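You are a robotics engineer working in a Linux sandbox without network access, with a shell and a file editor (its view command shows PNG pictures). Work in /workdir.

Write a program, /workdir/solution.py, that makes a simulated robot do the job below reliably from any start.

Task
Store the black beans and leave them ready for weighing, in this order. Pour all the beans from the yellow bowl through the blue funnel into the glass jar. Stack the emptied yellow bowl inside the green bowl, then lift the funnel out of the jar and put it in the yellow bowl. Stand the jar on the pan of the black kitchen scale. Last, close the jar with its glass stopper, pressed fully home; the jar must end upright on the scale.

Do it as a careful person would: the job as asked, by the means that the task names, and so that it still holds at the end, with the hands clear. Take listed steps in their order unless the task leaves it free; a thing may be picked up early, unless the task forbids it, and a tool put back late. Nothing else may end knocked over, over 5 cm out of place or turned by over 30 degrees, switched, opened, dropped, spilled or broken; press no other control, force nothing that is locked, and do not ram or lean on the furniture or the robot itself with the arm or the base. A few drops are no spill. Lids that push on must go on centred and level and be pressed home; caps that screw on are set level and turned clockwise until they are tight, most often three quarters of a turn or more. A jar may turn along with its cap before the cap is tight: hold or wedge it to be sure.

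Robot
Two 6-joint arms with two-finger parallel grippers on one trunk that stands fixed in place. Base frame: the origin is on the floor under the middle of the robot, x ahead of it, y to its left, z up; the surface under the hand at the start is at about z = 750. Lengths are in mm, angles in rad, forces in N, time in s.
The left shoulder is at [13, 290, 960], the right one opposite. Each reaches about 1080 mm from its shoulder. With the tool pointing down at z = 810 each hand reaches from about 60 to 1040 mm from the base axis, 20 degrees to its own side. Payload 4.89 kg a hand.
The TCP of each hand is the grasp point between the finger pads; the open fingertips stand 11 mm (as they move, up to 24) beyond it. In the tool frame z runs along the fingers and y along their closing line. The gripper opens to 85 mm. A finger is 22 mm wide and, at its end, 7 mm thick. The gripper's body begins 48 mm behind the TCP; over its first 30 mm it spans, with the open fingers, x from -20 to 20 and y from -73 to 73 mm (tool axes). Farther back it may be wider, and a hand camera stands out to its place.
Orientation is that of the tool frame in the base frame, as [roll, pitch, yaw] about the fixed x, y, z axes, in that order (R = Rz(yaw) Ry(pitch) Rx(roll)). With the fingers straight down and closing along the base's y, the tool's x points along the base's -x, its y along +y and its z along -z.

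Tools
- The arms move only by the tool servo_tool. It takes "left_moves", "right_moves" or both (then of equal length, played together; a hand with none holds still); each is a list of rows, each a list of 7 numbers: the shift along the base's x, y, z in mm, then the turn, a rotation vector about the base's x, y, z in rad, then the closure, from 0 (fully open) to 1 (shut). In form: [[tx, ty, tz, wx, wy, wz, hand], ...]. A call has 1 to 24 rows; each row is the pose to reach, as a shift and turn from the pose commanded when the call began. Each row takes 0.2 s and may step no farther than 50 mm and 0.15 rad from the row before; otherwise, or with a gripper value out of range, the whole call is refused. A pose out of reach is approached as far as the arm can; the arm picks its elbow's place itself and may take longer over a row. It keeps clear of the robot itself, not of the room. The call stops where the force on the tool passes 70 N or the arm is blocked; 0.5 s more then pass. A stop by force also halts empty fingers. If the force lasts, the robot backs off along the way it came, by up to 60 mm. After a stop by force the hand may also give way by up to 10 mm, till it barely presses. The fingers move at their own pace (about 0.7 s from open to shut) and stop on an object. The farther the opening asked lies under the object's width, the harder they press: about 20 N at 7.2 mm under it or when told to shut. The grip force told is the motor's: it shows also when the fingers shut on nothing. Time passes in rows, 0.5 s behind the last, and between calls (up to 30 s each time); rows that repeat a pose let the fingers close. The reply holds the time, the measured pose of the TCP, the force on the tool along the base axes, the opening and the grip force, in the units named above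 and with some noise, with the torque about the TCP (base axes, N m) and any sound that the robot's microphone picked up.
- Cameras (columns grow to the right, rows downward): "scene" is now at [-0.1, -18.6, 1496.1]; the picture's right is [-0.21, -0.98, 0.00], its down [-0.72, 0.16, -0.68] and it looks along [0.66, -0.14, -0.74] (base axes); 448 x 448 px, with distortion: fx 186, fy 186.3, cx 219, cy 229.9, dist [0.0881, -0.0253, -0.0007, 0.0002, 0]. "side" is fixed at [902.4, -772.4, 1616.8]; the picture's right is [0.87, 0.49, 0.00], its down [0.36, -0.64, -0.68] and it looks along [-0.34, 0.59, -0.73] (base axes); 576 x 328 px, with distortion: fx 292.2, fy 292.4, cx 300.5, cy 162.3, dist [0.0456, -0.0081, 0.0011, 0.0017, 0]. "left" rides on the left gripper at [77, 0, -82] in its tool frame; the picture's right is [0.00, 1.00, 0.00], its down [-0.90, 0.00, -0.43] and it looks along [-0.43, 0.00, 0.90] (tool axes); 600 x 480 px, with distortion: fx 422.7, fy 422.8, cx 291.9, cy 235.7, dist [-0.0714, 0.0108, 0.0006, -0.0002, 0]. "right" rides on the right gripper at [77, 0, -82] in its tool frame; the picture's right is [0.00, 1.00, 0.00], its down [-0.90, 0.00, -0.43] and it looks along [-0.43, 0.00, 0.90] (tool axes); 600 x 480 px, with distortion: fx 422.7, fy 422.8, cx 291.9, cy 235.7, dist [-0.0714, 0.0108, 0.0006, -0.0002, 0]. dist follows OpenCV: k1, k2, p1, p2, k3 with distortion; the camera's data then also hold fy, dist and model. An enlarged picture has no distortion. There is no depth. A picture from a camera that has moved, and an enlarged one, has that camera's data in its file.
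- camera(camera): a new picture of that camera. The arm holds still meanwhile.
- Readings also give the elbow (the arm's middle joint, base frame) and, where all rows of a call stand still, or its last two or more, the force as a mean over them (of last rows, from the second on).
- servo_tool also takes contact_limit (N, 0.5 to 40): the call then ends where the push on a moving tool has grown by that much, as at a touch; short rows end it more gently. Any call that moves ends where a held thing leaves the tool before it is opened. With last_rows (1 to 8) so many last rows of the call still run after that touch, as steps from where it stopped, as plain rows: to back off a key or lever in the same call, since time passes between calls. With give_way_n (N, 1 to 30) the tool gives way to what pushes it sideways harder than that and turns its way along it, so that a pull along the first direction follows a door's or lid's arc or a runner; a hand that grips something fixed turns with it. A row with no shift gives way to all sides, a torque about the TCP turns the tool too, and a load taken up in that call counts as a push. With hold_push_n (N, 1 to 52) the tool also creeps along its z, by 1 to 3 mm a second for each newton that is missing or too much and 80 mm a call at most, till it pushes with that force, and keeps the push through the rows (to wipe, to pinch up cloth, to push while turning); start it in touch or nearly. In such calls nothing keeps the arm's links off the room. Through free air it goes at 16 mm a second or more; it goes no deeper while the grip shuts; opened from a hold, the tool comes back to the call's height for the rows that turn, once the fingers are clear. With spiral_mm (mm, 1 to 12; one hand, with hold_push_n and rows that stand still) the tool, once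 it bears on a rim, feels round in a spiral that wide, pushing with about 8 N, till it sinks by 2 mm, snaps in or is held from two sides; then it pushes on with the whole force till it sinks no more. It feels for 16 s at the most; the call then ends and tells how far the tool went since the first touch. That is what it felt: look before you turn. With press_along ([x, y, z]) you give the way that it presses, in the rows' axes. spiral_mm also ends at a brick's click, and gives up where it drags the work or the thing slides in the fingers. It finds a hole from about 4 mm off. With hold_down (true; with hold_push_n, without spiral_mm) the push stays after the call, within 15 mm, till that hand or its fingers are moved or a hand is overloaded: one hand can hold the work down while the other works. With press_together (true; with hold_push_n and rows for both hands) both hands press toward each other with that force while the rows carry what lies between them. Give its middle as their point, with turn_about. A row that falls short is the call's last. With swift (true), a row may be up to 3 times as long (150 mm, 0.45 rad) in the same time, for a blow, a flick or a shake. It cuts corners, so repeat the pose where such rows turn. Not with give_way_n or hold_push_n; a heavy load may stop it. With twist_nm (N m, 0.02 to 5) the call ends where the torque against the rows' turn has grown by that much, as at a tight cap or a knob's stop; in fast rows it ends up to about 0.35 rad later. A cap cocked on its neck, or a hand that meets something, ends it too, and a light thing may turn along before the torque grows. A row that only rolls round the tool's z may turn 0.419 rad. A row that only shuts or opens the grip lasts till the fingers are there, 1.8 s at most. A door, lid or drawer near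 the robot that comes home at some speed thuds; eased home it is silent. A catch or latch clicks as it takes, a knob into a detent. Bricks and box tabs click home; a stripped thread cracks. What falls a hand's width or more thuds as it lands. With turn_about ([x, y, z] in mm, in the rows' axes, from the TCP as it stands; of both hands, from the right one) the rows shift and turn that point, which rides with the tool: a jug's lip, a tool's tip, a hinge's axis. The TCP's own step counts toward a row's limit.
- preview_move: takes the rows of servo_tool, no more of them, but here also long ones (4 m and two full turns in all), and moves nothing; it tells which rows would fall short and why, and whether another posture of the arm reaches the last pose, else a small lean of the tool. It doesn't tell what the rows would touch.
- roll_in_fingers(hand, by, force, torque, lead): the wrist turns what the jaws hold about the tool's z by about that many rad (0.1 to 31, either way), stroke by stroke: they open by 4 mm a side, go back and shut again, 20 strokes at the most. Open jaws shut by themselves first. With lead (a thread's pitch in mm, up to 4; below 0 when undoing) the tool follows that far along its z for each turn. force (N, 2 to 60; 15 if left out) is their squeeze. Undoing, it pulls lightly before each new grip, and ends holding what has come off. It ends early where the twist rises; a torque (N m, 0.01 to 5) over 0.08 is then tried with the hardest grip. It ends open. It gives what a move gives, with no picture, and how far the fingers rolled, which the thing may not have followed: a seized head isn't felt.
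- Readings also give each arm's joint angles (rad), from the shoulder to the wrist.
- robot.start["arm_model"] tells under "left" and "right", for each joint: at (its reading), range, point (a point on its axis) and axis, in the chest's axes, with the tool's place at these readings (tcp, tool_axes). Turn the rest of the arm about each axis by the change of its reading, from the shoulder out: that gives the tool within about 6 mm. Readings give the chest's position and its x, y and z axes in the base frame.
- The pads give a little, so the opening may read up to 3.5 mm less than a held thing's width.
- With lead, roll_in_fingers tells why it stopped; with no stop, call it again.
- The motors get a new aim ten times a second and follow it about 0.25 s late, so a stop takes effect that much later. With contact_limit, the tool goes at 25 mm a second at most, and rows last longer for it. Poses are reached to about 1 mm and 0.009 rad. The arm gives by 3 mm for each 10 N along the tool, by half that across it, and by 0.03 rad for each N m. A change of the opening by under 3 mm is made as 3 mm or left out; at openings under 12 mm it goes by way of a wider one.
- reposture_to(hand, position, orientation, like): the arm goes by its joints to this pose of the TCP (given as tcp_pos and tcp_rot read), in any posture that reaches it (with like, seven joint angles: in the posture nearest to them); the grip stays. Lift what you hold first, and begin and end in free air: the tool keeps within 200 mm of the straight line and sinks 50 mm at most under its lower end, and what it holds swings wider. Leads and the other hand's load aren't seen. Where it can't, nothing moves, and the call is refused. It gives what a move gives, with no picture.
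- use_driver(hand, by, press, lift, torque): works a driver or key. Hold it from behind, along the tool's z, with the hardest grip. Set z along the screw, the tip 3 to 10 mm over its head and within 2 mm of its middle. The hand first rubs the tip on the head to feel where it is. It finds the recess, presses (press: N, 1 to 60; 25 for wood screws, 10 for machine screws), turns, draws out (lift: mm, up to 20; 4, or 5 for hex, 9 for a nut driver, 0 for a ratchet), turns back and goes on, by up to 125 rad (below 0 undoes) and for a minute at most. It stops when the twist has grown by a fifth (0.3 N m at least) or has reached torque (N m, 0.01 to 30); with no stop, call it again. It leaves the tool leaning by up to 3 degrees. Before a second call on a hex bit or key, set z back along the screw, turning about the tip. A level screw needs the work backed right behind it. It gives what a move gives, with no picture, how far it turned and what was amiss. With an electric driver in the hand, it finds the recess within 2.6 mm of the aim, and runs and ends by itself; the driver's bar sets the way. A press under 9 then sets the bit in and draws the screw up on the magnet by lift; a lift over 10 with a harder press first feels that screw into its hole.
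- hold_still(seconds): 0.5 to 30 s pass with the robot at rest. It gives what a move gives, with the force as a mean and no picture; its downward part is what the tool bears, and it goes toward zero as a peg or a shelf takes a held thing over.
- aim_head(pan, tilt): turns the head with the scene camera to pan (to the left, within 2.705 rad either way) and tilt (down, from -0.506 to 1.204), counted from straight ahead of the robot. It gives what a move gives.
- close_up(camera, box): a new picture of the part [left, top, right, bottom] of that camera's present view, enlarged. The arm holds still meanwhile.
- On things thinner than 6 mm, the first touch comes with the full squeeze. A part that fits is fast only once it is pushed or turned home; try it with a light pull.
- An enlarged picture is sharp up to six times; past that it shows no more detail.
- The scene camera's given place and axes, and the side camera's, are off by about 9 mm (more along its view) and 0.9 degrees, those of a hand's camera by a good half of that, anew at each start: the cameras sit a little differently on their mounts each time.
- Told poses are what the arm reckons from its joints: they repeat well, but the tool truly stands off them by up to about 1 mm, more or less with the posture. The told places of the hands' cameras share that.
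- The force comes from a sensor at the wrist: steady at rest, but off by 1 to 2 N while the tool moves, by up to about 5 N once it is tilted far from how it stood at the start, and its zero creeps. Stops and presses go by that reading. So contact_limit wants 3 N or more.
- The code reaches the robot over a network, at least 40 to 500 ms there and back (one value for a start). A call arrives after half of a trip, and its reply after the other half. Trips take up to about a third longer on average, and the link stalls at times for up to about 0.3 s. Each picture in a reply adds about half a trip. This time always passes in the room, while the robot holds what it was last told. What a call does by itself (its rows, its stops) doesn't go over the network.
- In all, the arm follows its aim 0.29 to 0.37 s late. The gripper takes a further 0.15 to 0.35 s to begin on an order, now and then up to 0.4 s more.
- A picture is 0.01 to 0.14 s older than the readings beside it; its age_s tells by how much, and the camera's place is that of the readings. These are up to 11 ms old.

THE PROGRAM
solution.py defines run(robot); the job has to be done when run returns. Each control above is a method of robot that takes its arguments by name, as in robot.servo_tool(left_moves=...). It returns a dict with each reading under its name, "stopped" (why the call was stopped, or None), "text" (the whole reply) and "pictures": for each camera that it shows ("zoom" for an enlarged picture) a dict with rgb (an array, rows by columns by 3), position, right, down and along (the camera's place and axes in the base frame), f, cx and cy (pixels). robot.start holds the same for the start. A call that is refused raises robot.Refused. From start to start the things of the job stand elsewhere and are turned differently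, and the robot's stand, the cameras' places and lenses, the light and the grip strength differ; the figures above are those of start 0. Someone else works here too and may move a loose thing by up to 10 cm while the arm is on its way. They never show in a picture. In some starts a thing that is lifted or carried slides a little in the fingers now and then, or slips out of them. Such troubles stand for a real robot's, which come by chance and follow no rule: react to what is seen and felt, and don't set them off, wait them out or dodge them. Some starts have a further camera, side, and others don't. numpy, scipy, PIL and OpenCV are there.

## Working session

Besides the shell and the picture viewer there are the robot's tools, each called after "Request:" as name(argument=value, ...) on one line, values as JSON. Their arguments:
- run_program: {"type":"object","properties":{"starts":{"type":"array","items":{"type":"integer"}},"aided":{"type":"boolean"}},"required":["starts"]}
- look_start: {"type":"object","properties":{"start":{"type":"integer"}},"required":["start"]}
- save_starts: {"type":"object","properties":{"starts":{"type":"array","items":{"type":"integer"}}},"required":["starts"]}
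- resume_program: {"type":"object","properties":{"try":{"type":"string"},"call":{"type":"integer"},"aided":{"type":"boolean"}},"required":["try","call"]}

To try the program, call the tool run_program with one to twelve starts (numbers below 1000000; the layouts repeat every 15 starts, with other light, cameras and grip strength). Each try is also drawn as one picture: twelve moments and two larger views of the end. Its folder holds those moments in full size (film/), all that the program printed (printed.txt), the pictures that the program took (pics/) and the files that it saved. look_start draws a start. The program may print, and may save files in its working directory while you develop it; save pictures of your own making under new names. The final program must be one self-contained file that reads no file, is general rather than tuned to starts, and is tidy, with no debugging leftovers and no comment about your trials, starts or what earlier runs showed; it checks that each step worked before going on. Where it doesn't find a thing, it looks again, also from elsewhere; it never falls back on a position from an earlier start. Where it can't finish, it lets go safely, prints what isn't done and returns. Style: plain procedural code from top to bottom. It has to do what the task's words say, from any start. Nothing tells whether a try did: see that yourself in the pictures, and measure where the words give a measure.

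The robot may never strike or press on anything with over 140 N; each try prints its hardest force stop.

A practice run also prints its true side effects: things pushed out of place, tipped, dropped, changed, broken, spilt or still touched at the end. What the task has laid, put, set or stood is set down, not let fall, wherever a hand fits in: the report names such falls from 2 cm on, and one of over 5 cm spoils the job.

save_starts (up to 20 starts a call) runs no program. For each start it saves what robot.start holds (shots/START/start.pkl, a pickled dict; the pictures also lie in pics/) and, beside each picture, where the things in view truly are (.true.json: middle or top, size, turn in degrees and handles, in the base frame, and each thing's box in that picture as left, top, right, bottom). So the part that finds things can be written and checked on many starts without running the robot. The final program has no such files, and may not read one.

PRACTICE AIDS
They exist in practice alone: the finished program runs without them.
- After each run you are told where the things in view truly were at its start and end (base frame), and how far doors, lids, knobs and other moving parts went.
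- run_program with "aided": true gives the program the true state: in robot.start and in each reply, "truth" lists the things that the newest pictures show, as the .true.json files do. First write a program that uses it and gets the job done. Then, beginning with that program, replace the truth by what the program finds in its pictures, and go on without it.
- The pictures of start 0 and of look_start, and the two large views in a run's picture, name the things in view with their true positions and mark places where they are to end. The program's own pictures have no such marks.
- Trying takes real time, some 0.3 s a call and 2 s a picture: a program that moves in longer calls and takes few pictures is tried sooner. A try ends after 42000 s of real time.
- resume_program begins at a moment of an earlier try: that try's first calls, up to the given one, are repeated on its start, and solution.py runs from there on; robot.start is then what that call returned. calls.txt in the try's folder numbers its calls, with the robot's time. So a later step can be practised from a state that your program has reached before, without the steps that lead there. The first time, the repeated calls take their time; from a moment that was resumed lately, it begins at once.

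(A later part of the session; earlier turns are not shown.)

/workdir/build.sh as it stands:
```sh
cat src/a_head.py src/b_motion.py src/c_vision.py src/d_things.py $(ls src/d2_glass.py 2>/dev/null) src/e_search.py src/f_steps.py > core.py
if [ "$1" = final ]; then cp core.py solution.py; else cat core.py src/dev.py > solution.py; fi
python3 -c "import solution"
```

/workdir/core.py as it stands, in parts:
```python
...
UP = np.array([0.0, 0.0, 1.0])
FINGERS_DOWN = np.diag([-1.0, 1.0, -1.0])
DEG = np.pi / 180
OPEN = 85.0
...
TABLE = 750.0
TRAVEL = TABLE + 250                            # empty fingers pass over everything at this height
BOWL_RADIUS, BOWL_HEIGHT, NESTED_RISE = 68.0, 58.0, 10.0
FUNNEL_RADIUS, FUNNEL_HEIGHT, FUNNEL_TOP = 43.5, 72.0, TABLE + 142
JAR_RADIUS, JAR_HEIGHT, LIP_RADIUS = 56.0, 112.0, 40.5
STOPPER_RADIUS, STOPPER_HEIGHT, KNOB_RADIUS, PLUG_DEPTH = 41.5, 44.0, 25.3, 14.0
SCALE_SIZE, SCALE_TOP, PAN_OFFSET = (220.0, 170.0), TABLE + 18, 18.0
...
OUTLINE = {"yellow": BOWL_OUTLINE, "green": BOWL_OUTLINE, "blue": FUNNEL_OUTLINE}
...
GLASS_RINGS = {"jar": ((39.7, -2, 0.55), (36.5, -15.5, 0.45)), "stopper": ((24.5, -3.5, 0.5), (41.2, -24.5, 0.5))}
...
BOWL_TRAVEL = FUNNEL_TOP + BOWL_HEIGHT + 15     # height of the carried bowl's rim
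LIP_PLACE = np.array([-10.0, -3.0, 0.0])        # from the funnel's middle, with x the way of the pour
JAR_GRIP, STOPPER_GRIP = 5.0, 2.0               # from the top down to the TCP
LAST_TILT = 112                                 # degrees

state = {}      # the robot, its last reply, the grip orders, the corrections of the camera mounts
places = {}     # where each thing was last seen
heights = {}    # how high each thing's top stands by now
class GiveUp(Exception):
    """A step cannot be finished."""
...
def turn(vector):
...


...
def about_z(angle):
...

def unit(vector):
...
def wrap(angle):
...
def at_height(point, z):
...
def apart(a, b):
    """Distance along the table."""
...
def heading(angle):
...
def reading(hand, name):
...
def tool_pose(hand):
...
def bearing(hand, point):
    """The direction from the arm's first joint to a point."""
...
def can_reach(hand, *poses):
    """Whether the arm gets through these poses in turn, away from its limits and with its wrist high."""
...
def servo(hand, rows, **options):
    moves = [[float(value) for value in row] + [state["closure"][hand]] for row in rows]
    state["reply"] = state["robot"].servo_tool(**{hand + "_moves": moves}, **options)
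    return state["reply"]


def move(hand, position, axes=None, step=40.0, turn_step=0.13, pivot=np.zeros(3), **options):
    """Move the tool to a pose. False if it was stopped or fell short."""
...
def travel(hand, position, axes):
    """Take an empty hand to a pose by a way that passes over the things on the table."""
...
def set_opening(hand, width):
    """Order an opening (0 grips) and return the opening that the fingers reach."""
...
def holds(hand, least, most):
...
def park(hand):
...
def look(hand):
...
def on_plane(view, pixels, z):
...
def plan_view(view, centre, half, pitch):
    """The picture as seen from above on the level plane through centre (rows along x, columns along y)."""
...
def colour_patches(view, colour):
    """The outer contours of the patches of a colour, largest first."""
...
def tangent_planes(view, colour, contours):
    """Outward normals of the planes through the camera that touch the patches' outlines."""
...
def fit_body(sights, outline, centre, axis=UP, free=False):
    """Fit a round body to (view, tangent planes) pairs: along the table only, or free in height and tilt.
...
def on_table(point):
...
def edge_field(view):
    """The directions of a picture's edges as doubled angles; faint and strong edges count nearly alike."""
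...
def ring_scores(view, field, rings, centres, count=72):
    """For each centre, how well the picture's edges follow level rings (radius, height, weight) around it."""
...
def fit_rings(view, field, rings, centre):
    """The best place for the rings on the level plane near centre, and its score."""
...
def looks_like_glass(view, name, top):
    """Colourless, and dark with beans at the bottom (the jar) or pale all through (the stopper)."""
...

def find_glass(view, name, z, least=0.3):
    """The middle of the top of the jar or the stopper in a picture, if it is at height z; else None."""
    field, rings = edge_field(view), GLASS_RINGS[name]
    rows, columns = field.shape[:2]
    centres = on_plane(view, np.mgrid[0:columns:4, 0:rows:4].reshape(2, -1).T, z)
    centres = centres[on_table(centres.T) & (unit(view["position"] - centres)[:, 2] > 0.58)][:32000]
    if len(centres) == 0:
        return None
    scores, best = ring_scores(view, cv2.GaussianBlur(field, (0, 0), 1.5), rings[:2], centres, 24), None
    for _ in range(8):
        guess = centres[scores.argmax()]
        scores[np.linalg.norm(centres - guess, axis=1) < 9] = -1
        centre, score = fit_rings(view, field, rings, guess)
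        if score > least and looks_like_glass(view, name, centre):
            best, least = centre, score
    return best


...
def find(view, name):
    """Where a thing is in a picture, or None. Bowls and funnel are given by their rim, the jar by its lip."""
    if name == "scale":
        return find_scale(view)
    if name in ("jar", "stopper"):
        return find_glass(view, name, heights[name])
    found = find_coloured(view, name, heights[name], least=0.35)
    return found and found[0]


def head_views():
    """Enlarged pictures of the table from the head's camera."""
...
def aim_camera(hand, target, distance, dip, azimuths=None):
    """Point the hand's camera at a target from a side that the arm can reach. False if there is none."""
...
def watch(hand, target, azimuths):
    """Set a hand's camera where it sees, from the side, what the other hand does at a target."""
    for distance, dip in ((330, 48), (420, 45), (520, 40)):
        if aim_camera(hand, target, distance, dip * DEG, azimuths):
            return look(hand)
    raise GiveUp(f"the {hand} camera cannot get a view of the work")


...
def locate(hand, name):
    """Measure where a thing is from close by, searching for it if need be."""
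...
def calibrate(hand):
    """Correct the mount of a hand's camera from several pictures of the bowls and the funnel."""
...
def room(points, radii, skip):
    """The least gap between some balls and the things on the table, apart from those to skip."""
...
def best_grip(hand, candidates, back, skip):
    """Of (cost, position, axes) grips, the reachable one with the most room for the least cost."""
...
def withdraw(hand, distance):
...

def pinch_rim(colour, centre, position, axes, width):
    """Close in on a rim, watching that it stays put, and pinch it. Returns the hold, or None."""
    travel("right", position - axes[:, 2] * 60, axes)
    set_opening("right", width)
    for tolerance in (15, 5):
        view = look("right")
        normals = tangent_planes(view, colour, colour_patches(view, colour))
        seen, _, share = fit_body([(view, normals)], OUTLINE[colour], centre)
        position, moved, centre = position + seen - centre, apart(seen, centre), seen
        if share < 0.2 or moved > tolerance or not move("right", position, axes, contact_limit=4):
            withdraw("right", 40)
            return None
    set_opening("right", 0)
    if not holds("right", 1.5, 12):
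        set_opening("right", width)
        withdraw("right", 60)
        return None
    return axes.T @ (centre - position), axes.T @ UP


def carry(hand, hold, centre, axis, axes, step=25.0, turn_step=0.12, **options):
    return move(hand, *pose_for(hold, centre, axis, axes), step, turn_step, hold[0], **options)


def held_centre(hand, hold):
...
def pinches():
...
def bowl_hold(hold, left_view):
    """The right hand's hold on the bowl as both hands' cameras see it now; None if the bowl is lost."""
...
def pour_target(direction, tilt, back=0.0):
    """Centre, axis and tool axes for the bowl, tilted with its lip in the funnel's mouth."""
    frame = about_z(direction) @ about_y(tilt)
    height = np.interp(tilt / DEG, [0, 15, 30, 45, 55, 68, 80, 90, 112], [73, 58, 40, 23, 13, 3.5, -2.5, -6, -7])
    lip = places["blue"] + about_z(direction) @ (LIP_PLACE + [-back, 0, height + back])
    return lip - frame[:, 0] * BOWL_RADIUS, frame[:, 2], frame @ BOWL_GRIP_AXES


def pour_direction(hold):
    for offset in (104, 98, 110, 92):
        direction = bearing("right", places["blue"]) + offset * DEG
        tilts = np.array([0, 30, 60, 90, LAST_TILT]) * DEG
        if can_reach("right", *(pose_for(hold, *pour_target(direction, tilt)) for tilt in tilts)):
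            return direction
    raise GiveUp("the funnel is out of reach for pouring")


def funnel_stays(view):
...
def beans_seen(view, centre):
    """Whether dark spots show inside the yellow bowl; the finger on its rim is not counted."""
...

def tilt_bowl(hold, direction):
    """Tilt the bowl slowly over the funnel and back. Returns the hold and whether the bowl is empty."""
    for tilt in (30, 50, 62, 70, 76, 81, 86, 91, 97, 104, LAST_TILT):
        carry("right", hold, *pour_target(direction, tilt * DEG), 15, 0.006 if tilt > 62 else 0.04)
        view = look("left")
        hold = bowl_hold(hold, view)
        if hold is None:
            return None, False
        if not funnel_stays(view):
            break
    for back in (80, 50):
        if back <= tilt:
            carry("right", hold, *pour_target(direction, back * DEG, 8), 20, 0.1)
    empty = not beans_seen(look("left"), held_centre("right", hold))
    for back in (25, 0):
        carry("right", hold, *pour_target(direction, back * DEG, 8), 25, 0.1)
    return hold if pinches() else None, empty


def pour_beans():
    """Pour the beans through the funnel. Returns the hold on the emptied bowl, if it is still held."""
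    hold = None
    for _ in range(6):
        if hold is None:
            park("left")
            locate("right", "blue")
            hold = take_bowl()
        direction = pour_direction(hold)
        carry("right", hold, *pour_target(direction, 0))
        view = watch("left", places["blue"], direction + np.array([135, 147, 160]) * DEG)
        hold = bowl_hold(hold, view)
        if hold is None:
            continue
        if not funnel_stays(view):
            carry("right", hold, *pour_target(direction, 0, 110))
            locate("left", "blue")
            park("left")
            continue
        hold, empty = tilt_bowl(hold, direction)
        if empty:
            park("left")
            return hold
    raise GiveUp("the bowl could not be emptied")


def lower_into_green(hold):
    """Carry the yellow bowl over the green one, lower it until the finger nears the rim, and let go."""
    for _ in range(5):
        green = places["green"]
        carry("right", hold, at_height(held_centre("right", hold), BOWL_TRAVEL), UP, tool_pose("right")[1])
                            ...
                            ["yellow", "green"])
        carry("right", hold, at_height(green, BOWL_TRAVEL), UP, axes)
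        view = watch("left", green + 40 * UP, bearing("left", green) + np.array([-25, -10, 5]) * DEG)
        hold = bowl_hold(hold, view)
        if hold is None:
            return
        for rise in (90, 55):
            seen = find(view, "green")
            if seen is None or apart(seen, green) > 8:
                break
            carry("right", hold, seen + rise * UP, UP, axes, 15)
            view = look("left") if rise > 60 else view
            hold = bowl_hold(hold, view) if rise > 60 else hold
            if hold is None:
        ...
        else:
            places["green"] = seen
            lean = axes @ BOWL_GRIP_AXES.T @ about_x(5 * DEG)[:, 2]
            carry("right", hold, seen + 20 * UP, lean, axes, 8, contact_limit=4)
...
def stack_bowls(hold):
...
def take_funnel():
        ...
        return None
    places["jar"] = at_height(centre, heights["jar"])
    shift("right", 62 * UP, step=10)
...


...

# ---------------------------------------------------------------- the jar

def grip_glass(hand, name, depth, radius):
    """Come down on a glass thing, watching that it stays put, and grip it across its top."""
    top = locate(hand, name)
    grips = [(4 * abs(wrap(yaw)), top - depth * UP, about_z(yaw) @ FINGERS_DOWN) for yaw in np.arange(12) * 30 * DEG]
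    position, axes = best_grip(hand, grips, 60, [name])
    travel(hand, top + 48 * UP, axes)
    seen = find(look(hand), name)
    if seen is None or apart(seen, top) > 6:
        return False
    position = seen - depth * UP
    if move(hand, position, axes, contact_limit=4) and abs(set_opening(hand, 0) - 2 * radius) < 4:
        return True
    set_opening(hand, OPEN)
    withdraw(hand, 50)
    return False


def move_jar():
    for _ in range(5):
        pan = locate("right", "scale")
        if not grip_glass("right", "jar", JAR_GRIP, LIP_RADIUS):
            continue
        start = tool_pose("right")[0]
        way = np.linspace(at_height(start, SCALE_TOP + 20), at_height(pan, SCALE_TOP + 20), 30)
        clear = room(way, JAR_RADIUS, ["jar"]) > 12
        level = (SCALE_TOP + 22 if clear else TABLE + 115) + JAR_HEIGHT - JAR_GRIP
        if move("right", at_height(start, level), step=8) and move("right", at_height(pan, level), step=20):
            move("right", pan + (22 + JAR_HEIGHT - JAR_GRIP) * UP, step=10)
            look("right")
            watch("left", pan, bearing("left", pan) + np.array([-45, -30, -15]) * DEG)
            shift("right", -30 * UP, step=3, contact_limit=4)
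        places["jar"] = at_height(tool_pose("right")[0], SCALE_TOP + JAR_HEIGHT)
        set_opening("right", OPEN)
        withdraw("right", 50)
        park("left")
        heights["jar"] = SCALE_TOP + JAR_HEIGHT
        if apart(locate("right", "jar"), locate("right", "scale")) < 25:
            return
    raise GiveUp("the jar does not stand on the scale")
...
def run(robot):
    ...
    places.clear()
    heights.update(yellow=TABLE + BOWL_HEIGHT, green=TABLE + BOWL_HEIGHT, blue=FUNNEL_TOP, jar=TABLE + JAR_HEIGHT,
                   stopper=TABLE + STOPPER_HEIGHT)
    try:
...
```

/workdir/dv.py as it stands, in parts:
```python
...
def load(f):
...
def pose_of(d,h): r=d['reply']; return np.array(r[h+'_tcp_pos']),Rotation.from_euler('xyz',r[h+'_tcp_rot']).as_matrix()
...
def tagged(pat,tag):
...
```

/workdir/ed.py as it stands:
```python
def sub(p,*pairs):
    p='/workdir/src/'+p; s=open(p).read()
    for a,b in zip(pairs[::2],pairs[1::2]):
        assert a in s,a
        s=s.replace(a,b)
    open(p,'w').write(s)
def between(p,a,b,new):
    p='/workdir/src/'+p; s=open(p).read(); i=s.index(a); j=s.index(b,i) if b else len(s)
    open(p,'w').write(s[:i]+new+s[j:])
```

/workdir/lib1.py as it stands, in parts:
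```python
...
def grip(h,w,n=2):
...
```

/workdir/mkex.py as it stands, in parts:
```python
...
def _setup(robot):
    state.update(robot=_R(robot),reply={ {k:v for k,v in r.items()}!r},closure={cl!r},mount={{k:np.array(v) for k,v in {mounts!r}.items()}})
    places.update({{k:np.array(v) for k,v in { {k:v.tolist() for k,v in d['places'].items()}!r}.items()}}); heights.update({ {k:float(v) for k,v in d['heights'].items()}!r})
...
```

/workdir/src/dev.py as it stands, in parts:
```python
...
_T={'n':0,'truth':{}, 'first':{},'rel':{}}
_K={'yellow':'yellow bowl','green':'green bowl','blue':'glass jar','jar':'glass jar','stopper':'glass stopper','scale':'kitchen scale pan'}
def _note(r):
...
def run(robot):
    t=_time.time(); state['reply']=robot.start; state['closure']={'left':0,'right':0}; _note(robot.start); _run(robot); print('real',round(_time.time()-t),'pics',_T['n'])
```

```bash
cd /workdir && python3 - <<'E'
import json,glob
for s in range(15):
    T={}
    for f in glob.glob(f'shots/{s}/pics/*.true.json'):
        j=json.load(open(f))
        for t in (j if isinstance(j,list) else j.get('things',j.get('truth',[]))): T[t['name']]=t
    print(s,{n:[round(x) for x in t.get('centre',t.get('top'))[:2]]+([t.get('yaw')] if n=='kitchen scale' else []) for n,t in T.items() if n not in('bowl','kitchen scale tare button','kitchen scale pan','funnel') and 'bean' not in n})
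E
cat > /tmp/new_scale.py <<'E'
def find_scale(view):
    """The middle of the scale's pan in a picture, or None: a dark slab with a pale display at one end."""
    middle, angles = np.array([650.0, 0.0, SCALE_TOP]), np.arange(0, 360, 6) * DEG
    for half, pitch in ((720, 6.0), (160, 2.0)):
        plan, grid, seen = plan_view(view, middle, half, pitch)
        dark = np.clip((0.58 - plan.max(2)) / 0.16, 0, 1) * seen
        pale = (1 - dark) * seen
        steps = np.arange(-(160 // pitch), 160 // pitch + 1) * pitch
        x, y = np.meshgrid(steps, steps, indexing="ij")
        matches = []
        for angle in angles:
            along, across = x * np.cos(angle) + y * np.sin(angle), y * np.cos(angle) - x * np.sin(angle)
            outside = np.maximum(np.abs(along) - SCALE_SIZE[0] / 2, np.abs(across) - SCALE_SIZE[1] / 2)
            display = (np.abs(along - 86) < 12) & (np.abs(across) < 30)
            score = on_table(np.moveaxis(grid, -1, 0))
            for image, part in ((dark, outside < -25), (dark, (outside > -10) & (outside < 0)), (pale, display),
                                (pale, (outside > 0) & (outside < 16))):
                score = score * cv2.filter2D(image, -1, part / part.sum(), borderType=cv2.BORDER_CONSTANT)
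            matches.append((score.max(), angle, grid.reshape(-1, 3)[score.argmax()]))
        score, angle, middle = max(matches, key=lambda match: match[0])
        angles = angle + np.arange(-4, 5) * DEG
    return middle - PAN_OFFSET * heading(angle) if score > 0.3 else None


E
python3 - <<'E'
from ed import *
between('d_things.py','def find_scale','def funnel_tabs',open('/tmp/new_scale.py').read())
E
sh build.sh; cat > t15.py <<'E'
from dv import *
import core,inspect,time
from multiprocessing import Pool
cv2.setNumThreads(1)
src=inspect.getsource(core.find_scale).replace("if score > 0.3 else None",",score")
exec(src)
def job(f):
    d=load(f); t=time.time(); p,s=find_scale(d['view']); k=d['known'].get('kitchen scale pan')
    return f,d['tag'][:30],round(float(s),2),None if k is None else (p-k['top'])[:2].round(1),round(time.time()-t,2)
fs=sorted(glob.glob('runs/01[01]*/v*.pkl'))
with Pool() as P: R=P.map(job,fs)
print('scale tagged'); 
for r in R:
    if 'scale' in r[1]: print(*r)
print('false'); 
for r in sorted([r for r in R if r[3] is None or np.abs(r[3]).max()>15],key=lambda r:-r[2])[:15]: print(*r)
E
nproc; time python3 t15.py
```

```text
0 {'glass jar': [723, -169], 'green bowl': [787, -492], 'yellow bowl': [671, -11]}
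1 {'glass jar': [730, 24], 'green bowl': [637, -165], 'yellow bowl': [605, 35], 'kitchen scale': [427, 20, 180.0]}
2 {'glass jar': [673, -151], 'green bowl': [563, -353], 'yellow bowl': [632, 78]}
3 {'glass jar': [723, -97], 'green bowl': [595, -360], 'yellow bowl': [598, -86], 'kitchen scale': [420, -101, 180.0]}
4 {'glass jar': [733, -26], 'green bowl': [760, -188], 'yellow bowl': [608, -15]}
5 {'glass jar': [773, -164], 'green bowl': [609, -497], 'yellow bowl': [648, -153]}
6 {'glass jar': [723, -207], 'green bowl': [897, -431], 'yellow bowl': [695, 0]}
7 {'glass jar': [723, -163], 'green bowl': [663, -446], 'yellow bowl': [715, 49], 'kitchen scale': [420, -167, -180.0]}
8 {'glass jar': [773, -125], 'green bowl': [834, -301], 'yellow bowl': [784, 45]}
9 {'glass jar': [673, -28], 'green bowl': [846, -194], 'yellow bowl': [548, -17], 'glass stopper': [648, 313]}
10 {'glass jar': [723, -49], 'green bowl': [705, -395], 'yellow bowl': [598, -38]}
11 {'glass jar': [773, 11], 'green bowl': [555, -298], 'yellow bowl': [648, 22]}
12 {'glass jar': [691, -26], 'green bowl': [795, -314], 'yellow bowl': [581, -169]}
13 {'glass jar': [773, -183], 'green bowl': [600, -452], 'yellow bowl': [670, 70]}
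14 {'glass jar': [673, -19], 'green bowl': [578, -450], 'yellow bowl': [654, -188]}
2
scale tagged
runs/010_start1/v059.pkl sight<hints:scale<locate:scale 0.22 [ 444.8 -526.8] 0.72
runs/010_start1/v060.pkl sight<hints:scale<locate:scale 0.22 [442.8 336.5] 0.68
runs/010_start1/v061.pkl sight<hints:scale<locate:scale 0.79 [-1.  0.] 0.7
runs/010_start1/v062.pkl sight<locate:scale<move_jar 0.71 [-1. -2.] 0.69
runs/010_start1/v068.pkl sight<locate:scale<move_jar 0.57 [-1. -2.] 0.78
runs/010_start2/v057.pkl sight<hints:scale<locate:scale 0.23 [501.8 213.8] 0.63
runs/010_start2/v058.pkl sight<hints:scale<locate:scale 0.23 [503.8 509.5] 0.64
runs/010_start2/v059.pkl sight<hints:scale<locate:scale 0.48 [-2.  1.] 0.7
runs/010_start2/v060.pkl sight<hints:scale<locate:scale 0.76 [ 0. -1.] 0.85
runs/010_start2/v061.pkl sight<locate:scale<move_jar 0.75 [-2. -1.] 0.66
runs/010_start2/v067.pkl sight<locate:scale<move_jar 0.57 [ 0. -1.] 0.86
runs/010_start3/v056.pkl sight<locate:scale<move_jar 0.77 [ 0. -1.] 0.73
runs/010_start3/v062.pkl sight<locate:scale<move_jar 0.59 [ 0. -1.] 0.64
runs/010_start4/v056.pkl sight<locate:scale<move_jar 0.76 [-2.  0.] 0.72
runs/010_start4/v062.pkl sight<locate:scale<move_jar 0.62 [-2.  0.] 0.82
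runs/011_start10/v081.pkl sight<locate:scale<move_jar 0.78 [-2.  1.] 0.73
runs/011_start10/v087.pkl sight<locate:scale<move_jar 0.61 [-2.  1.] 0.83
runs/011_start11/v059.pkl sight<hints:scale<locate:scale 0.21 [363.1  17.1] 0.91
runs/011_start11/v060.pkl sight<hints:scale<locate:scale 0.24 [36. -5.] 0.67
runs/011_start11/v061.pkl sight<locate:scale<move_jar 0.79 [-2. -1.] 0.72
runs/011_start11/v067.pkl sight<locate:scale<move_jar 0.59 [-2. -1.] 0.71
runs/011_start5/v073.pkl sight<hints:scale<locate:scale 0.29 [2.3 0. ] 0.81
runs/011_start5/v074.pkl sight<locate:scale<move_jar 0.74 [0. 0.] 0.71
runs/011_start5/v075.pkl sight<hints:scale<locate:scale 0.21 [40. 48.] 0.72
runs/011_start5/v076.pkl sight<hints:scale<locate:scale 0.5 [0. 2.] 0.82
runs/011_start5/v077.pkl sight<hints:scale<locate:scale 0.76 [0. 0.] 0.79
runs/011_start5/v078.pkl sight<hints:scale<locate:scale 0.2 [541.8 310.5] 0.75
runs/011_start5/v079.pkl sight<hints:scale<locate:scale 0.21 [599.7  21.6] 0.76
runs/011_start5/v080.pkl sight<hints:scale<locate:scale 0.21 [292.7 -36.6] 0.86
runs/011_start6/v054.pkl sight<hints:scale<locate:scale 0.26 [ 454.9 -249.5] 0.77
runs/011_start6/v055.pkl sight<hints:scale<locate:scale 0.2 [456.3 534.2] 0.71
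runs/011_start6/v056.pkl sight<hints:scale<locate:scale 0.32 [ 6. 49.] 0.71
runs/011_start6/v057.pkl sight<locate:scale<move_jar 0.77 [0. 1.] 0.71
runs/011_start6/v063.pkl sight<locate:scale<move_jar 0.67 [0. 1.] 0.8
runs/011_start7/v054.pkl sight<hints:scale<locate:scale 0.22 [461.8 221.5] 0.72
runs/011_start7/v055.pkl sight<hints:scale<locate:scale 0.23 [466.  518.3] 0.71
runs/011_start7/v056.pkl sight<hints:scale<locate:scale 0.38 [ 8. 47.] 0.74
runs/011_start7/v057.pkl sight<hints:scale<locate:scale 0.77 [ 0. -1.] 0.73
runs/011_start7/v058.pkl sight<locate:scale<move_jar 0.74 [0. 1.] 0.76
runs/011_start7/v064.pkl sight<locate:scale<move_jar 0.55 [0. 1.] 0.76
runs/011_start8/v053.pkl sight<locate:scale<move_jar 0.74 [0. 1.] 0.66
runs/011_start8/v054.pkl sight<hints:scale<locate:scale 0.74 [2. 1.] 0.7
runs/011_start8/v055.pkl sight<locate:scale<move_jar 0.74 [2. 1.] 0.76
runs/011_start8/v061.pkl sight<locate:scale<move_jar 0.62 [0. 1.] 0.69
false
runs/011_start11/v024.pkl bowl_hold<pour_beans 0.41 [14. 39.] 0.84
runs/011_start10/v021.pkl bowl_hold<pour_beans 0.4 [10. 43.] 0.78
runs/011_start10/v046.pkl bowl_hold<pour_beans 0.4 [12. 43.] 0.73
runs/011_start7/v056.pkl sight<hints:scale<locate:scale 0.38 [ 8. 47.] 0.74
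runs/011_start6/v072.pkl close_jar 0.37 [-2. 25.] 0.65
runs/011_start6/v074.pkl close_jar 0.37 [-2. 25.] 0.76
runs/010_start1/v024.pkl bowl_hold<pour_beans 0.36 [15. 40.] 0.77
runs/010_start2/v006.pkl calibrate:blue 0.36 [16. -5.] 0.64
runs/011_start6/v076.pkl close_jar 0.36 [ 0. 21.] 0.67
runs/010_start4/v021.pkl bowl_hold<pour_beans 0.35 [14. 40.] 0.87
runs/011_start11/v003.pkl calibrate:yellow 0.35 [ 403.1 -585.2] 0.82
runs/011_start5/v008.pkl calibrate:yellow 0.35 [500.4 573. ] 0.77
runs/011_start8/v047.pkl sight<stack_bowls 0.35 [350.2 649.8] 0.66
runs/010_start1/v074.pkl watch<close_jar 0.34 [402.3 616.7] 0.71
runs/010_start2/v049.pkl bowl_hold<lower_into_green<sta 0.34 [ 78. 725.] 0.65
real	5m5.836s
user	9m50.111s
sys	0m0.702s
```

```bash
cd /workdir && sed -i 's/if score > 0.3 else None/if score > 0.45 else None/' src/d_things.py && for d in runs/010_start* runs/011_start*; do echo $d; grep -E "glass|locate.*(jar|stopper)|close_jar|mount" $d/printed.txt | cut -c1-190; done
```

```text
runs/010_start1
31 mount [1.6, 1.4, 7.5, -2.4, 7.9, 10.1] agree 0.9 15
64 mount [-3.1, -2.9, -4.0, -8.8, 1.3, 0.7] agree 0.82 17
281 locate v63 right jar [727.5, 24.4, 862.0] err [-0.5, 1.4]
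299 INHAND v65 glass jar [-0.1, -0.2, 52.9] tilt 0
320 PUT v67 glass jar [427.0, 1.0, 824.0] tilt 0
320 locate v67 right jar [427.1, 0.2, 880.0] err [0.1, -0.8]
337 locate v70 left stopper [747.9, 313.9, 794.0] err [-0.1, 0.9]
348 INHAND v72 glass stopper [0.1, -0.3, 19.9] tilt 0
367 servo stopped in row 13 (left hand): TOUCH  [] [427.3, 0.4, 909.6] [0.1, 0.7, -0.1] w 50.8 move<shift<close_jar
370 servo  15 [] [427.5, 0.4, 909.5] [-2.3, 2.6, 13.9] w 50.8 close_jar
373 servo  30 ['heard: snap'] [427.5, 0.6, 908.5] [-5.6, 5.3, 28.6] w 50.8 close_jar
378 SHORT left [427.4, 0.4, 958.5] [427.3, 0.4, 946.2] shift<withdraw<close_jar
378 PUT v77 glass stopper [427.0, 1.0, 888.0] tilt 0
runs/010_start2
29 mount [-2.4, 0.9, 6.6, 4.3, -5.5, 10.2] agree 0.93 9
66 mount [0.9, -1.0, 5.8, -0.8, -2.5, -3.9] agree 0.97 9
302 locate v62 right jar [668.8, -152.4, 862.0] err [-2.2, -2.4]
322 INHAND v64 glass jar [-2.4, -0.5, 52.9] tilt 0
345 PUT v66 glass jar [372.0, -173.0, 824.0] tilt 0
345 locate v66 right jar [371.5, -173.1, 880.0] err [-0.5, -0.1]
354 locate v68 left stopper [648.7, 265.7, 794.0] err [0.7, 2.7]
366 INHAND v70 glass stopper [1.5, -1.0, 20.2] tilt 0
385 servo stopped in row 13 (left hand): TOUCH  [] [372.0, -173.1, 909.6] [0.3, 0.1, 0.8] w 50.9 move<shift<close_jar
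389 servo  15 ['heard: snap'] [372.2, -173.1, 908.6] [-1.9, 2.8, 13.7] w 50.9 close_jar
393 SHORT left [372.2, -173.2, 958.6] [372.4, -173.2, 952.2] shift<withdraw<close_jar
393 PUT v75 glass stopper [370.0, -173.0, 888.0] tilt 0
runs/010_start3
28 mount [-1.9, -2.0, 7.5, 7.6, -0.7, 5.9] agree 0.9 15
60 mount [-2.6, -0.9, 1.7, -8.8, -2.3, 0.7] agree 0.94 12
288 locate v57 right jar [720.7, -96.2, 862.0] err [-2.3, 0.8]
308 INHAND v59 glass jar [-1.7, -0.1, 52.8] tilt 0
330 PUT v61 glass jar [422.0, -120.0, 824.0] tilt 0
330 locate v61 right jar [422.6, -120.7, 880.0] err [0.6, -0.7]
356 locate v66 left stopper [697.1, 264.0, 794.0] err [-0.9, 1.0]
368 INHAND v68 glass stopper [-0.7, 0.2, 20.4] tilt 0
387 servo stopped in row 12 (left hand): TOUCH  [] [422.2, -121.1, 909.7] [0.3, 0.1, 0.5] w 50.8 move<shift<close_jar
390 servo  15 [] [422.4, -121.2, 909.6] [-2.1, 2.6, 13.3] w 50.8 close_jar
393 servo  30 ['heard: snap'] [422.3, -120.9, 908.9] [-4.4, 5.1, 29.2] w 50.8 close_jar
398 SHORT left [422.1, -120.8, 958.9] [422.1, -120.7, 945.8] shift<withdraw<close_jar
398 PUT v73 glass stopper [423.0, -121.0, 888.0] tilt 0
runs/010_start4
26 mount [-2.4, 0.9, 3.1, -0.1, -1.2, -4.4] agree 0.92 16
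56 mount [-3.9, -6.2, -5.3, -4.5, 5.9, -0.6] agree 0.93 15
245 locate v57 right jar [728.2, -24.5, 862.0] err [-3.8, 1.5]
264 INHAND v59 glass jar [-3.6, -0.1, 52.6] tilt 1
285 PUT v61 glass jar [432.0, -48.0, 824.0] tilt 0
285 locate v61 right jar [431.3, -48.1, 880.0] err [-0.7, -0.1]
308 locate v66 left stopper [747.7, 262.9, 794.0] err [-0.3, -0.1]
318 INHAND v68 glass stopper [-0.8, 0.2, 20.1] tilt 0
335 servo stopped in row 14 (left hand): TOUCH  [] [431.9, -48.3, 909.6] [0.1, -0.5, 1.9] w 50.8 move<shift<close_jar
338 servo  15 [] [432.1, -48.3, 909.3] [-1.2, -0.4, 14.4] w 50.8 close_jar
341 servo  30 ['heard: snap'] [431.6, -48.3, 908.2] [-4.8, 4.9, 31.0] w 50.8 close_jar
346 SHORT left [431.3, -48.3, 958.2] [430.9, -47.6, 945.5] shift<withdraw<close_jar
346 PUT v73 glass stopper [432.0, -48.0, 888.0] tilt 0
runs/011_start10
25 mount [0.9, -2.1, -2.3, -2.8, -1.2, -0.9] agree 0.84 15
54 mount [-1.5, -4.0, -0.8, -2.1, -1.3, -9.9] agree 0.85 12
308 locate v82 right jar [721.1, -46.5, 862.0] err [-0.9, 1.5]
326 INHAND v84 glass jar [-1.9, -0.4, 56.0] tilt 0
346 PUT v86 glass jar [420.0, -71.0, 824.0] tilt 0
346 locate v86 right jar [421.4, -70.1, 880.0] err [1.4, 0.9]
368 locate v91 left stopper [697.4, 312.3, 794.0] err [-0.6, -0.7]
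377 INHAND v93 glass stopper [0.1, 0.8, 20.3] tilt 0
396 servo stopped in row 13 (left hand): TOUCH  [] [421.6, -70.4, 910.6] [-0.4, -0.3, 0.9] w 50.9 move<shift<close_jar
399 servo  15 [] [421.8, -70.7, 910.4] [-2.2, 1.4, 13.8] w 50.9 close_jar
402 servo  30 ['heard: snap'] [421.7, -70.3, 908.8] [-5.2, 5.2, 29.7] w 50.9 close_jar
404 servo  2 [] [421.7, -70.2, 908.9] [-0.4, 0.4, 0.4] w 50.9 close_jar
408 PUT v99 glass stopper [422.0, -70.0, 888.0] tilt 0
runs/011_start11
25 mount [-4.1, 0.6, 7.9, -2.3, 5.1, -2.7] agree 0.75 13
53 mount [0.9, -4.2, 3.8, -6.6, 4.4, -6.4] agree 0.93 12
272 locate v62 right jar [769.9, 10.2, 862.0] err [-2.1, -0.8]
288 INHAND v64 glass jar [-0.8, -0.1, 52.7] tilt 0
307 PUT v66 glass jar [470.0, -12.0, 824.0] tilt 0
307 locate v66 right jar [472.2, -11.8, 880.0] err [2.2, 0.2]
330 locate v71 left stopper [749.4, 263.3, 794.0] err [1.4, 0.3]
340 INHAND v73 glass stopper [-0.9, 1.0, 20.1] tilt 0
357 servo stopped in row 7 (left hand): TOUCH  [] [472.5, -11.5, 922.0] [0.6, -0.1, 0.6] w 50.8 move<shift<close_jar
360 servo  15 [] [472.4, -11.7, 921.6] [-3.2, 1.9, 13.1] w 50.8 close_jar
363 servo  30 [] [473.1, -12.6, 921.0] [-6.3, 3.9, 30.0] w 50.8 close_jar
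365 servo  50 [] [471.4, -13.3, 917.8] [-13.0, 3.7, 47.9] w 50.8 close_jar
368 servo  2 [] [472.0, -12.4, 919.4] [0.4, 0.4, 0.3] w 50.8 close_jar
371 PUT v79 glass stopper [473.0, -12.0, 896.0] tilt 11
runs/011_start5
17 mount [4.9, 6.3, 2.1, -3.5, -8.3, 22.9] agree 0.9 6
44 mount [3.4, 0.9, 0.9, -0.2, -3.4, 1.1] agree 0.91 13
runs/011_start6
25 mount [-0.6, -4.1, -8.9, -0.7, 1.3, 9.2] agree 0.96 5
60 mount [-2.8, 0.8, 5.7, -3.6, 0.2, 4.6] agree 0.98 10
288 locate v58 right jar [722.5, -203.5, 862.0] err [-0.5, 1.5]
306 INHAND v60 glass jar [-0.4, -0.4, 53.1] tilt 0
328 PUT v62 glass jar [420.0, -228.0, 824.0] tilt 0
328 locate v62 right jar [422.8, -226.7, 880.0] err [2.8, 1.3]
355 locate v67 left stopper [696.6, 213.5, 794.0] err [-1.4, 0.5]
365 INHAND v69 glass stopper [-1.7, -0.9, 19.8] tilt 0
386 servo stopped in row 7 (left hand): TOUCH  [] [422.7, -227.2, 921.7] [0.0, 0.2, 0.1] w 50.8 move<shift<close_jar
389 servo  15 [] [422.4, -227.2, 921.2] [-2.9, -0.1, 12.1] w 50.8 close_jar
392 servo  30 [] [421.7, -227.5, 920.5] [-5.8, 3.4, 28.3] w 50.8 close_jar
395 servo  50 [] [422.6, -229.3, 916.2] [-6.8, 2.7, 48.9] w 50.8 close_jar
397 servo  2 [] [422.6, -226.9, 914.5] [0.9, 0.7, 0.5] w 50.8 close_jar
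402 MOVED v75 glass jar [420.0, -228.0, 824.0] -> [425.0, -229.0, 824.0] tilt 0 close_jar
402 PUT v75 glass stopper [425.0, -229.0, 890.0] tilt 0
runs/011_start7
27 mount [4.0, -1.5, 0.8, 0.1, -1.9, -0.6] agree 0.96 5
62 mount [-0.7, -5.1, 0.4, 8.2, 1.4, 14.8] agree 0.98 10
306 locate v59 right jar [721.6, -161.6, 862.0] err [-1.4, 0.4]
327 INHAND v61 glass jar [-0.3, 0.6, 52.9] tilt 0
349 PUT v63 glass jar [421.0, -185.0, 824.0] tilt 0
349 locate v63 right jar [424.4, -183.5, 880.0] err [3.4, 1.5]
379 locate v68 left stopper [696.7, 263.3, 794.0] err [-1.3, 0.3]
390 INHAND v70 glass stopper [-3.1, 0.2, 20.6] tilt 0
412 servo stopped in row 7 (left hand): TOUCH  [] [425.0, -183.5, 922.4] [-0.5, -0.6, 1.7] w 50.9 move<shift<close_jar
416 servo  15 [] [425.0, -183.7, 922.1] [-2.3, 0.7, 13.1] w 50.9 close_jar
419 servo  30 [] [423.5, -184.3, 920.7] [-7.3, 1.0, 27.0] w 50.9 close_jar
422 servo  50 [] [423.0, -184.7, 919.7] [-11.5, 6.4, 49.6] w 50.9 close_jar
425 servo  2 [] [424.6, -183.2, 921.5] [-0.9, -2.1, 1.9] w 50.9 close_jar
429 PUT v76 glass stopper [424.0, -184.0, 898.0] tilt 15
runs/011_start8
15 mount [2.4, 2.2, -2.3, 6.8, 10.7, 4.7] agree 0.96 5
48 mount [-4.4, -2.4, 7.6, 0.8, 0.4, -0.2] agree 0.92 11
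238 locate v56 right jar [774.3, -121.6, 862.0] err [1.3, 2.4]
260 INHAND v58 glass jar [0.6, -0.6, 53.1] tilt 0
279 PUT v60 glass jar [471.0, -146.0, 824.0] tilt 0
279 locate v60 right jar [475.4, -145.1, 880.0] err [4.4, 0.9]
316 locate v67 left stopper [749.8, 214.0, 794.0] err [1.8, 1.0]
327 INHAND v69 glass stopper [-2.5, 0.0, 19.9] tilt 0
344 servo stopped in row 7 (left hand): TOUCH  [] [475.5, -144.9, 922.3] [-0.4, 0.1, 1.4] w 50.8 move<shift<close_jar
348 servo  15 [] [475.3, -145.0, 922.0] [-3.6, 2.9, 15.2] w 50.8 close_jar
350 servo  30 [] [475.4, -145.7, 921.4] [-6.1, 4.8, 28.9] w 50.8 close_jar
353 servo  50 [] [475.5, -146.0, 920.9] [-9.0, 5.8, 48.7] w 50.8 close_jar
356 servo  2 [] [475.7, -144.5, 922.0] [-0.6, 0.5, 0.5] w 50.8 close_jar
359 PUT v75 glass stopper [472.0, -147.0, 890.0] tilt 0
```

```bash
cd /workdir && python3 - <<'E'
from ed import *
sub('a_head.py','''LIP_PLACE = np.array([-10.0, -3.0, 0.0])        # from the funnel's middle, with x the way of the pour
JAR_GRIP, STOPPER_GRIP = 5.0, 2.0               # from the top down to the TCP
LAST_TILT = 112                                 # degrees
''','''LIP_SETBACK = 15.0                              # of the pouring lip from the funnel's middle
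POUR_TILTS = np.r_[30, 50, 55:70:3, 70:105:1.5] * DEG
JAR_GRIP, STOPPER_GRIP = 5.0, 2.0               # from the top down to the TCP
''')
sub('e_search.py','''        if aim_camera(hand, target, distance, dip * DEG, azimuths):
            return look(hand)
    raise''','''        if aim_camera(hand, target, distance, dip * DEG, azimuths):
            return
    raise''')
sub('b_motion.py','''    state["reply"] = state["robot"].servo_tool(**{hand + "_moves": moves}, **options)
    return state["reply"]
''','''    state["reply"] = state["robot"].servo_tool(**{hand + "_moves": moves}, **options)
    state["heard"] += [line for line in state["reply"]["text"].splitlines() if line.startswith("heard")]
    return state["reply"]
''')
between('f_steps.py','def pinch_rim','def carry','''def grip(hand):
    """Shut the fingers, noting where the thing was taken. Returns their opening."""
    state["taken"][hand] = tool_pose(hand)
    return set_opening(hand, 0)


def rim_seen(colour, centre):
    """Where the right camera shows a rim that is expected at centre; None if it has gone from there."""
    view = look("right")
    normals = tangent_planes(view, colour, colour_patches(view, colour))
    seen, _, share = fit_body([(view, normals)], OUTLINE[colour], centre)
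    return seen if share > 0.15 and apart(seen, centre) < 15 else None


def pinch_rim(colour, centre, position, axes, width):
    """Close in on a rim, watching that it stays put, and pinch it. Returns the hold, or None."""
    travel("right", position - axes[:, 2] * 60, axes)
    set_opening("right", width)
    seen = rim_seen(colour, centre)
    if seen is None:
        return None
    if move("right", position + seen - centre, axes, contact_limit=4) and rim_seen(colour, seen) is not None:
        if 1.5 < grip("right") < 12:
            return axes.T @ (centre - position), axes.T @ UP
    set_opening("right", width)
    withdraw("right", 50)
    return None


''')
sub('f_steps.py','''places["blue"] + about_z(direction) @ (LIP_PLACE + [-back, 0, height + back])''','''places["blue"] - (LIP_SETBACK + back) * heading(direction) + (height + 1 + back) * UP''',
'''np.array([0, 30, 60, 90, LAST_TILT]) * DEG''','''np.array([0, 30, 60, 90, 108]) * DEG''',
'''        view = watch("left", places["blue"], direction + np.array([135, 147, 160]) * DEG)
''','''        watch("left", places["blue"], direction + np.array([135, 147, 160]) * DEG)
        view = look("left")
''')
between('f_steps.py','def tilt_bowl','def pour_beans','''def tilt_bowl(hold, direction):
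    """Tilt the bowl over the funnel and back. Returns the hold and whether the bowl is empty.

    The bowl is rocked about its own axis meanwhile, so that the beans trickle and do not come in heaps.
    """
    for index, tilt in enumerate(POUR_TILTS):
        centre, axis, axes = pour_target(direction, tilt)
        rock = 0 if index < 2 else 6 * DEG * (-1) ** index
        carry("right", hold, centre, axis, turn(axis * rock) @ axes, 15, 0.075 if rock else 0.04)
        if index < 2 or index % 3 == 1:
            view = look("left")
            hold = bowl_hold(hold, view)
            if hold is None:
                return None, False
            if tilt < 65 * DEG and not funnel_stays(view):
                break
    for back in np.array([80, 50]) * DEG:
        carry("right", hold, *pour_target(direction, min(back, tilt), 8), 20, 0.1)
    empty = tilt == POUR_TILTS[-1] and not beans_seen(look("left"), held_centre("right", hold))
    for back in np.array([25, 0]) * DEG:
        carry("right", hold, *pour_target(direction, back, 8), 25, 0.1)
    return hold if pinches() else None, empty


''')
between('f_steps.py','''        view = watch("left", green + 40 * UP''','''        else:
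            places["green"] = seen''','''        watch("left", green + 40 * UP, bearing("left", green) + np.array([-25, -10, 5]) * DEG)
        for rise in (90, 55):
            view = look("left")
            hold, seen = bowl_hold(hold, view), find(view, "green")
            if hold is None:
                return
            if seen is None or apart(seen, green) > 8:
                break
            carry("right", hold, seen + rise * UP, UP, axes, 15)
''')
between('f_steps.py','# ---------------------------------------------------------------- the jar',None,'''# ---------------------------------------------------------------- the jar

def grip_glass(hand, name, depth, radius):
    """Come down on a glass thing, watching that it stays put, and grip it across its top."""
    top = locate(hand, name)
    grips = [(4 * abs(wrap(yaw)), top - depth * UP, about_z(yaw) @ FINGERS_DOWN) for yaw in np.arange(12) * 30 * DEG]
    position, axes = best_grip(hand, grips, 60, [name])
    travel(hand, top + 48 * UP, axes)
    seen = find(look(hand), name)
    if seen is None or apart(seen, top) > 6:
        return False
    if move(hand, seen - depth * UP, axes, contact_limit=4) and abs(grip(hand) - 2 * radius) < 4:
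        return True
    set_opening(hand, OPEN)
    withdraw(hand, 50)
    return False


def grip_crosswise(hand, radius):
    """Grip a standing round thing again a quarter turn on, which slides it into the very middle of the hand."""
    position, axes = tool_pose(hand)
    set_opening(hand, 2 * radius + 12)
    for yaw in np.array([90, -90]) * DEG:
        if can_reach(hand, (position, about_z(yaw / 2) @ axes), (position, about_z(yaw) @ axes)):
            move(hand, position, about_z(yaw) @ axes)
            break
    return abs(grip(hand) - 2 * radius) < 4


def holds_jar():
    return holds("right", 2 * LIP_RADIUS - 8, 2 * LIP_RADIUS + 3)


def lower_onto_scale():
    """Carry the jar over the pan and lower it until it touches. False if it does not end there."""
    touch = JAR_HEIGHT - JAR_GRIP
    for _ in range(4):
        start, pan = tool_pose("right")[0], places["scale"]
        way = np.linspace(at_height(start, SCALE_TOP + 20), at_height(pan, SCALE_TOP + 20), 30)
        level = (SCALE_TOP + 22 if room(way, JAR_RADIUS, ["jar"]) > 12 else TABLE + 115) + touch
        for position, step in ((at_height(start, level), 8), (at_height(pan, level), 20), (pan + (touch + 22) * UP, 10)):
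            move("right", position, step=step)
            if not holds_jar():
                return False
        watch("left", pan, bearing("left", pan) + np.array([-45, -30, -15]) * DEG)
        seen = find(look("left"), "scale")
        if seen is None or apart(seen, pan) > 10:
            park("left")
            move("right", at_height(start, level), step=20)
            locate("left", "scale")
            park("left")
        elif not move("right", pan + (touch - 8) * UP, step=3, contact_limit=4):
            return holds_jar() and abs(tool_pose("right")[0][2] - SCALE_TOP - touch) < 10
    raise GiveUp("the scale could not be reached")


def move_jar():
    for _ in range(5):
        park("left")
        locate("right", "scale")
        if not grip_glass("right", "jar", JAR_GRIP, LIP_RADIUS):
            continue
        standing = lower_onto_scale()
        if standing:
            set_opening("right", OPEN)
            move("right", at_height(tool_pose("right")[0], SCALE_TOP + JAR_HEIGHT - JAR_GRIP), contact_limit=4)
            standing = grip_crosswise("right", LIP_RADIUS)
        elif holds_jar():
            put_back("right")
        places["jar"] = at_height(tool_pose("right")[0], SCALE_TOP + JAR_HEIGHT)
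        set_opening("right", OPEN)
        withdraw("right", 50)
        park("left")
        if standing and apart(locate("right", "scale"), places["jar"]) < 20:
            park("right")
            return
    raise GiveUp("the jar does not stand on the scale")


# ---------------------------------------------------------------- the stopper

def holds_stopper():
    return holds("left", 2 * KNOB_RADIUS - 6, 2 * KNOB_RADIUS + 4)


def press(force, rows=10, **options):
    servo("left", np.zeros((rows, 6)), hold_push_n=force, **options)


def snapped():
    return any("snap" in sound for sound in state["heard"])


def seat_stopper():
    """Lower the held stopper into the jar's mouth and press it home. False if it does not snap in."""
    on_lip = places["jar"] + (STOPPER_HEIGHT - STOPPER_GRIP) * UP + OFFSET
    home = on_lip - PLUG_DEPTH * UP
    if not move("left", on_lip + 30 * UP, step=25) or not move("left", on_lip + 9 * UP, step=7):
        return False
    state["heard"].clear()
    move("left", home - 3 * UP, step=2, contact_limit=6)
    if tool_pose("left")[0][2] > home[2] + 8 and holds_stopper():
        press(10, spiral_mm=5)
    for force in (15, 30, 50):
        if holds_stopper() and not snapped() and abs(tool_pose("left")[0][2] - home[2]) < 8:
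            press(force)
    press(2, 8)
    return snapped()


def close_jar():
    for _ in range(6):
        if not holds_stopper():
            if not grip_glass("left", "stopper", STOPPER_GRIP, KNOB_RADIUS) or not grip_crosswise("left", KNOB_RADIUS):
                continue
        lip, (position, axes) = places["jar"], tool_pose("left")
        move("left", at_height(position, lip[2] + 75), step=12)
        if holds_stopper():
            move("left", lip + 145 * UP - 46 * axes[:, 0], step=25)
        if not holds_stopper():
            continue
        seen = find(look("left"), "jar")
        if seen is None or apart(seen, lip) > 6:
            move_jar()
        elif seat_stopper():
            set_opening("left", OPEN)
            withdraw("left", 50)
            return
    raise GiveUp("the stopper is not pressed home")


# ---------------------------------------------------------------- the job

def put_back(hand):
    """Set what a hand holds down where it was taken."""
    position, axes = state["taken"][hand]
    move(hand, at_height(tool_pose(hand)[0], TRAVEL), step=15)
    move(hand, at_height(position, TRAVEL), axes, step=25)
    move(hand, position + 25 * UP, step=15, contact_limit=8)
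    move(hand, position - 5 * UP, step=3, contact_limit=4)
    set_opening(hand, reading(hand, "grip_width") + 16)
    withdraw(hand, 60)


def run(robot):
    state.update(robot=robot, reply=robot.start, closure={"left": 0.0, "right": 0.0}, taken={}, heard=[],
                 mount={"left": np.zeros(6), "right": np.zeros(6)})
    places.clear()
    heights.update(yellow=TABLE + BOWL_HEIGHT, green=TABLE + BOWL_HEIGHT, blue=FUNNEL_TOP, jar=TABLE + JAR_HEIGHT,
                   stopper=TABLE + STOPPER_HEIGHT)
    to_do = ["pour the beans", "stack the bowls", "put the funnel in the bowl", "stand the jar on the scale",
             "close the jar"]
    try:
        survey()
        hold = pour_beans()
        to_do.pop(0)
        stack_bowls(hold)
        for step in (move_funnel, move_jar, close_jar):
            to_do.pop(0)
            step()
    except (GiveUp, robot.Refused) as trouble:
        print(f"Not done: {', '.join(to_do)} ({trouble}).")
    for hand in ("left", "right"):
        if state["closure"][hand] == 1 and holds(hand, 1.5, OPEN):
            put_back(hand)
        park(hand)
''')
open('src/e_search.py','a').write('''def survey():
    """Get a first idea of where things are, and of how the hands' cameras sit."""
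    park("left")
    park("right")
    for view in head_views():
        for name in ("yellow", "green", "blue", "scale", "stopper"):
            found = find(view, name)
            if found is not None:
                places[name] = found
    calibrate("left")
    park("left")
    calibrate("right")
    locate("right", "green")


''')
sub('a_head.py','state = {} ','OFFSET = np.zeros(3)\nstate = {} ')
sub('e_search.py','''    if name in ("jar", "stopper"):
        return find_glass(view, name, heights[name])
''','''    if name in ("jar", "stopper"):
        return find_glass(view, name)
''')
between('d2_glass.py','def find_glass',None,'''def support(points):
    """The height of what lies under some points: the scale or the table."""
    pan = places.get("scale", np.full(3, np.inf))
    return np.where(np.linalg.norm(points[:, :2] - pan[:2], axis=1) < 85, SCALE_TOP, TABLE)


def find_glass(view, name):
    """The middle of the top of the standing jar or stopper in a picture, or None."""
    field, rings = edge_field(view), GLASS_RINGS[name]
    pixels = np.mgrid[0:field.shape[1]:4, 0:field.shape[0]:4].reshape(2, -1).T
    centres = np.zeros((0, 3))
    for floor in (TABLE, SCALE_TOP):
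        tops = on_plane(view, pixels, floor + (JAR_HEIGHT if name == "jar" else STOPPER_HEIGHT))
        centres = np.vstack([centres, tops[support(tops) == floor]])
    centres = centres[on_table(centres.T) & (unit(view["position"] - centres)[:, 2] > 0.58)][:32000]
    if len(centres) == 0:
        return None
    scores = ring_scores(view, cv2.GaussianBlur(field, (0, 0), 1.5), rings, centres, 24)
    best, least = None, 0.3
    for _ in range(8):
        guess = centres[scores.argmax()]
        scores[np.linalg.norm(centres - guess, axis=1) < 9] = -1
        centre, score = fit_rings(view, field, rings, guess)
        if score > least and looks_like_glass(view, name, centre):
            best, least = centre, score
    return best


''')
sub('f_steps.py',''', blue=FUNNEL_TOP, jar=TABLE + JAR_HEIGHT,
                   stopper=TABLE + STOPPER_HEIGHT)''',''', blue=FUNNEL_TOP)''','at_height(centre, heights["jar"])','at_height(centre, TABLE + JAR_HEIGHT)')
sub('dev.py',"state['closure']={'left':0,'right':0};","state['closure']={'left':0,'right':0};state['heard']=[];")
E
sed -i 's/closure={cl!r},/closure={cl!r},heard=[],taken={{}},/' mkex.py; sh build.sh
cat > t16.py <<'E'
from dv import *
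import core
for f,d in tagged('01[01]*','move_jar'):
    if d['hand']=='left':
        p=find_scale(d['view']); print(f,d['tag'],None if p is None else (p-d['known']['kitchen scale pan']['top']).round(1))
for f,d in tagged('01[01]*','close_jar'):
    p,R=pose_of(d,'left')
    if d['hand']=='left' and 1000<p[2]<1020 and d['reply']['left_grip_width']<60:
        places.clear(); places.update(d['places'])
        q=find(d['view'],'jar'); print(f,p,R[:,0].round(2),None if q is None else (q-d['known']['glass jar']['centre']).round(1))
E
python3 t16.py
```

```text
runs/010_start1/v066.pkl watch<move_jar [-1.  2.  0.]
runs/010_start2/v065.pkl watch<move_jar [2. 1. 0.]
runs/010_start3/v060.pkl watch<move_jar [0. 1. 0.]
runs/010_start4/v060.pkl watch<move_jar [0. 0. 0.]
runs/011_start10/v085.pkl watch<move_jar [ 0. -1.  0.]
runs/011_start11/v065.pkl watch<move_jar [-2.  1.  0.]
runs/011_start6/v061.pkl watch<move_jar [0. 1. 0.]
runs/011_start7/v062.pkl watch<move_jar [-2.  1.  0.]
runs/011_start8/v059.pkl watch<move_jar None
runs/011_start10/v095.pkl [ 467.   -70.  1010.3] [-1.  0.  0.] [-0.6 -2.  56. ]
runs/011_start11/v075.pkl [ 517.   -11.8 1009.5] [-1.   -0.01 -0.  ] [-0.4  0.7 56. ]
runs/011_start6/v071.pkl [ 468.  -226.3 1010.3] [-1. -0. -0.] [-1.2  2.5 56. ]
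runs/011_start7/v072.pkl [ 469.3 -183.1 1009.7] [-1.  0.  0.] [-2.1 -1.1 56. ]
runs/011_start8/v071.pkl [ 520.6 -145.  1010.2] [-1. -0. -0.] [-0.5 -1.2 56. ]
```

```bash
cd /workdir && python3 dv.py 11 3 1500 8/59 6/61 7/72
```

```text
(no output)
```

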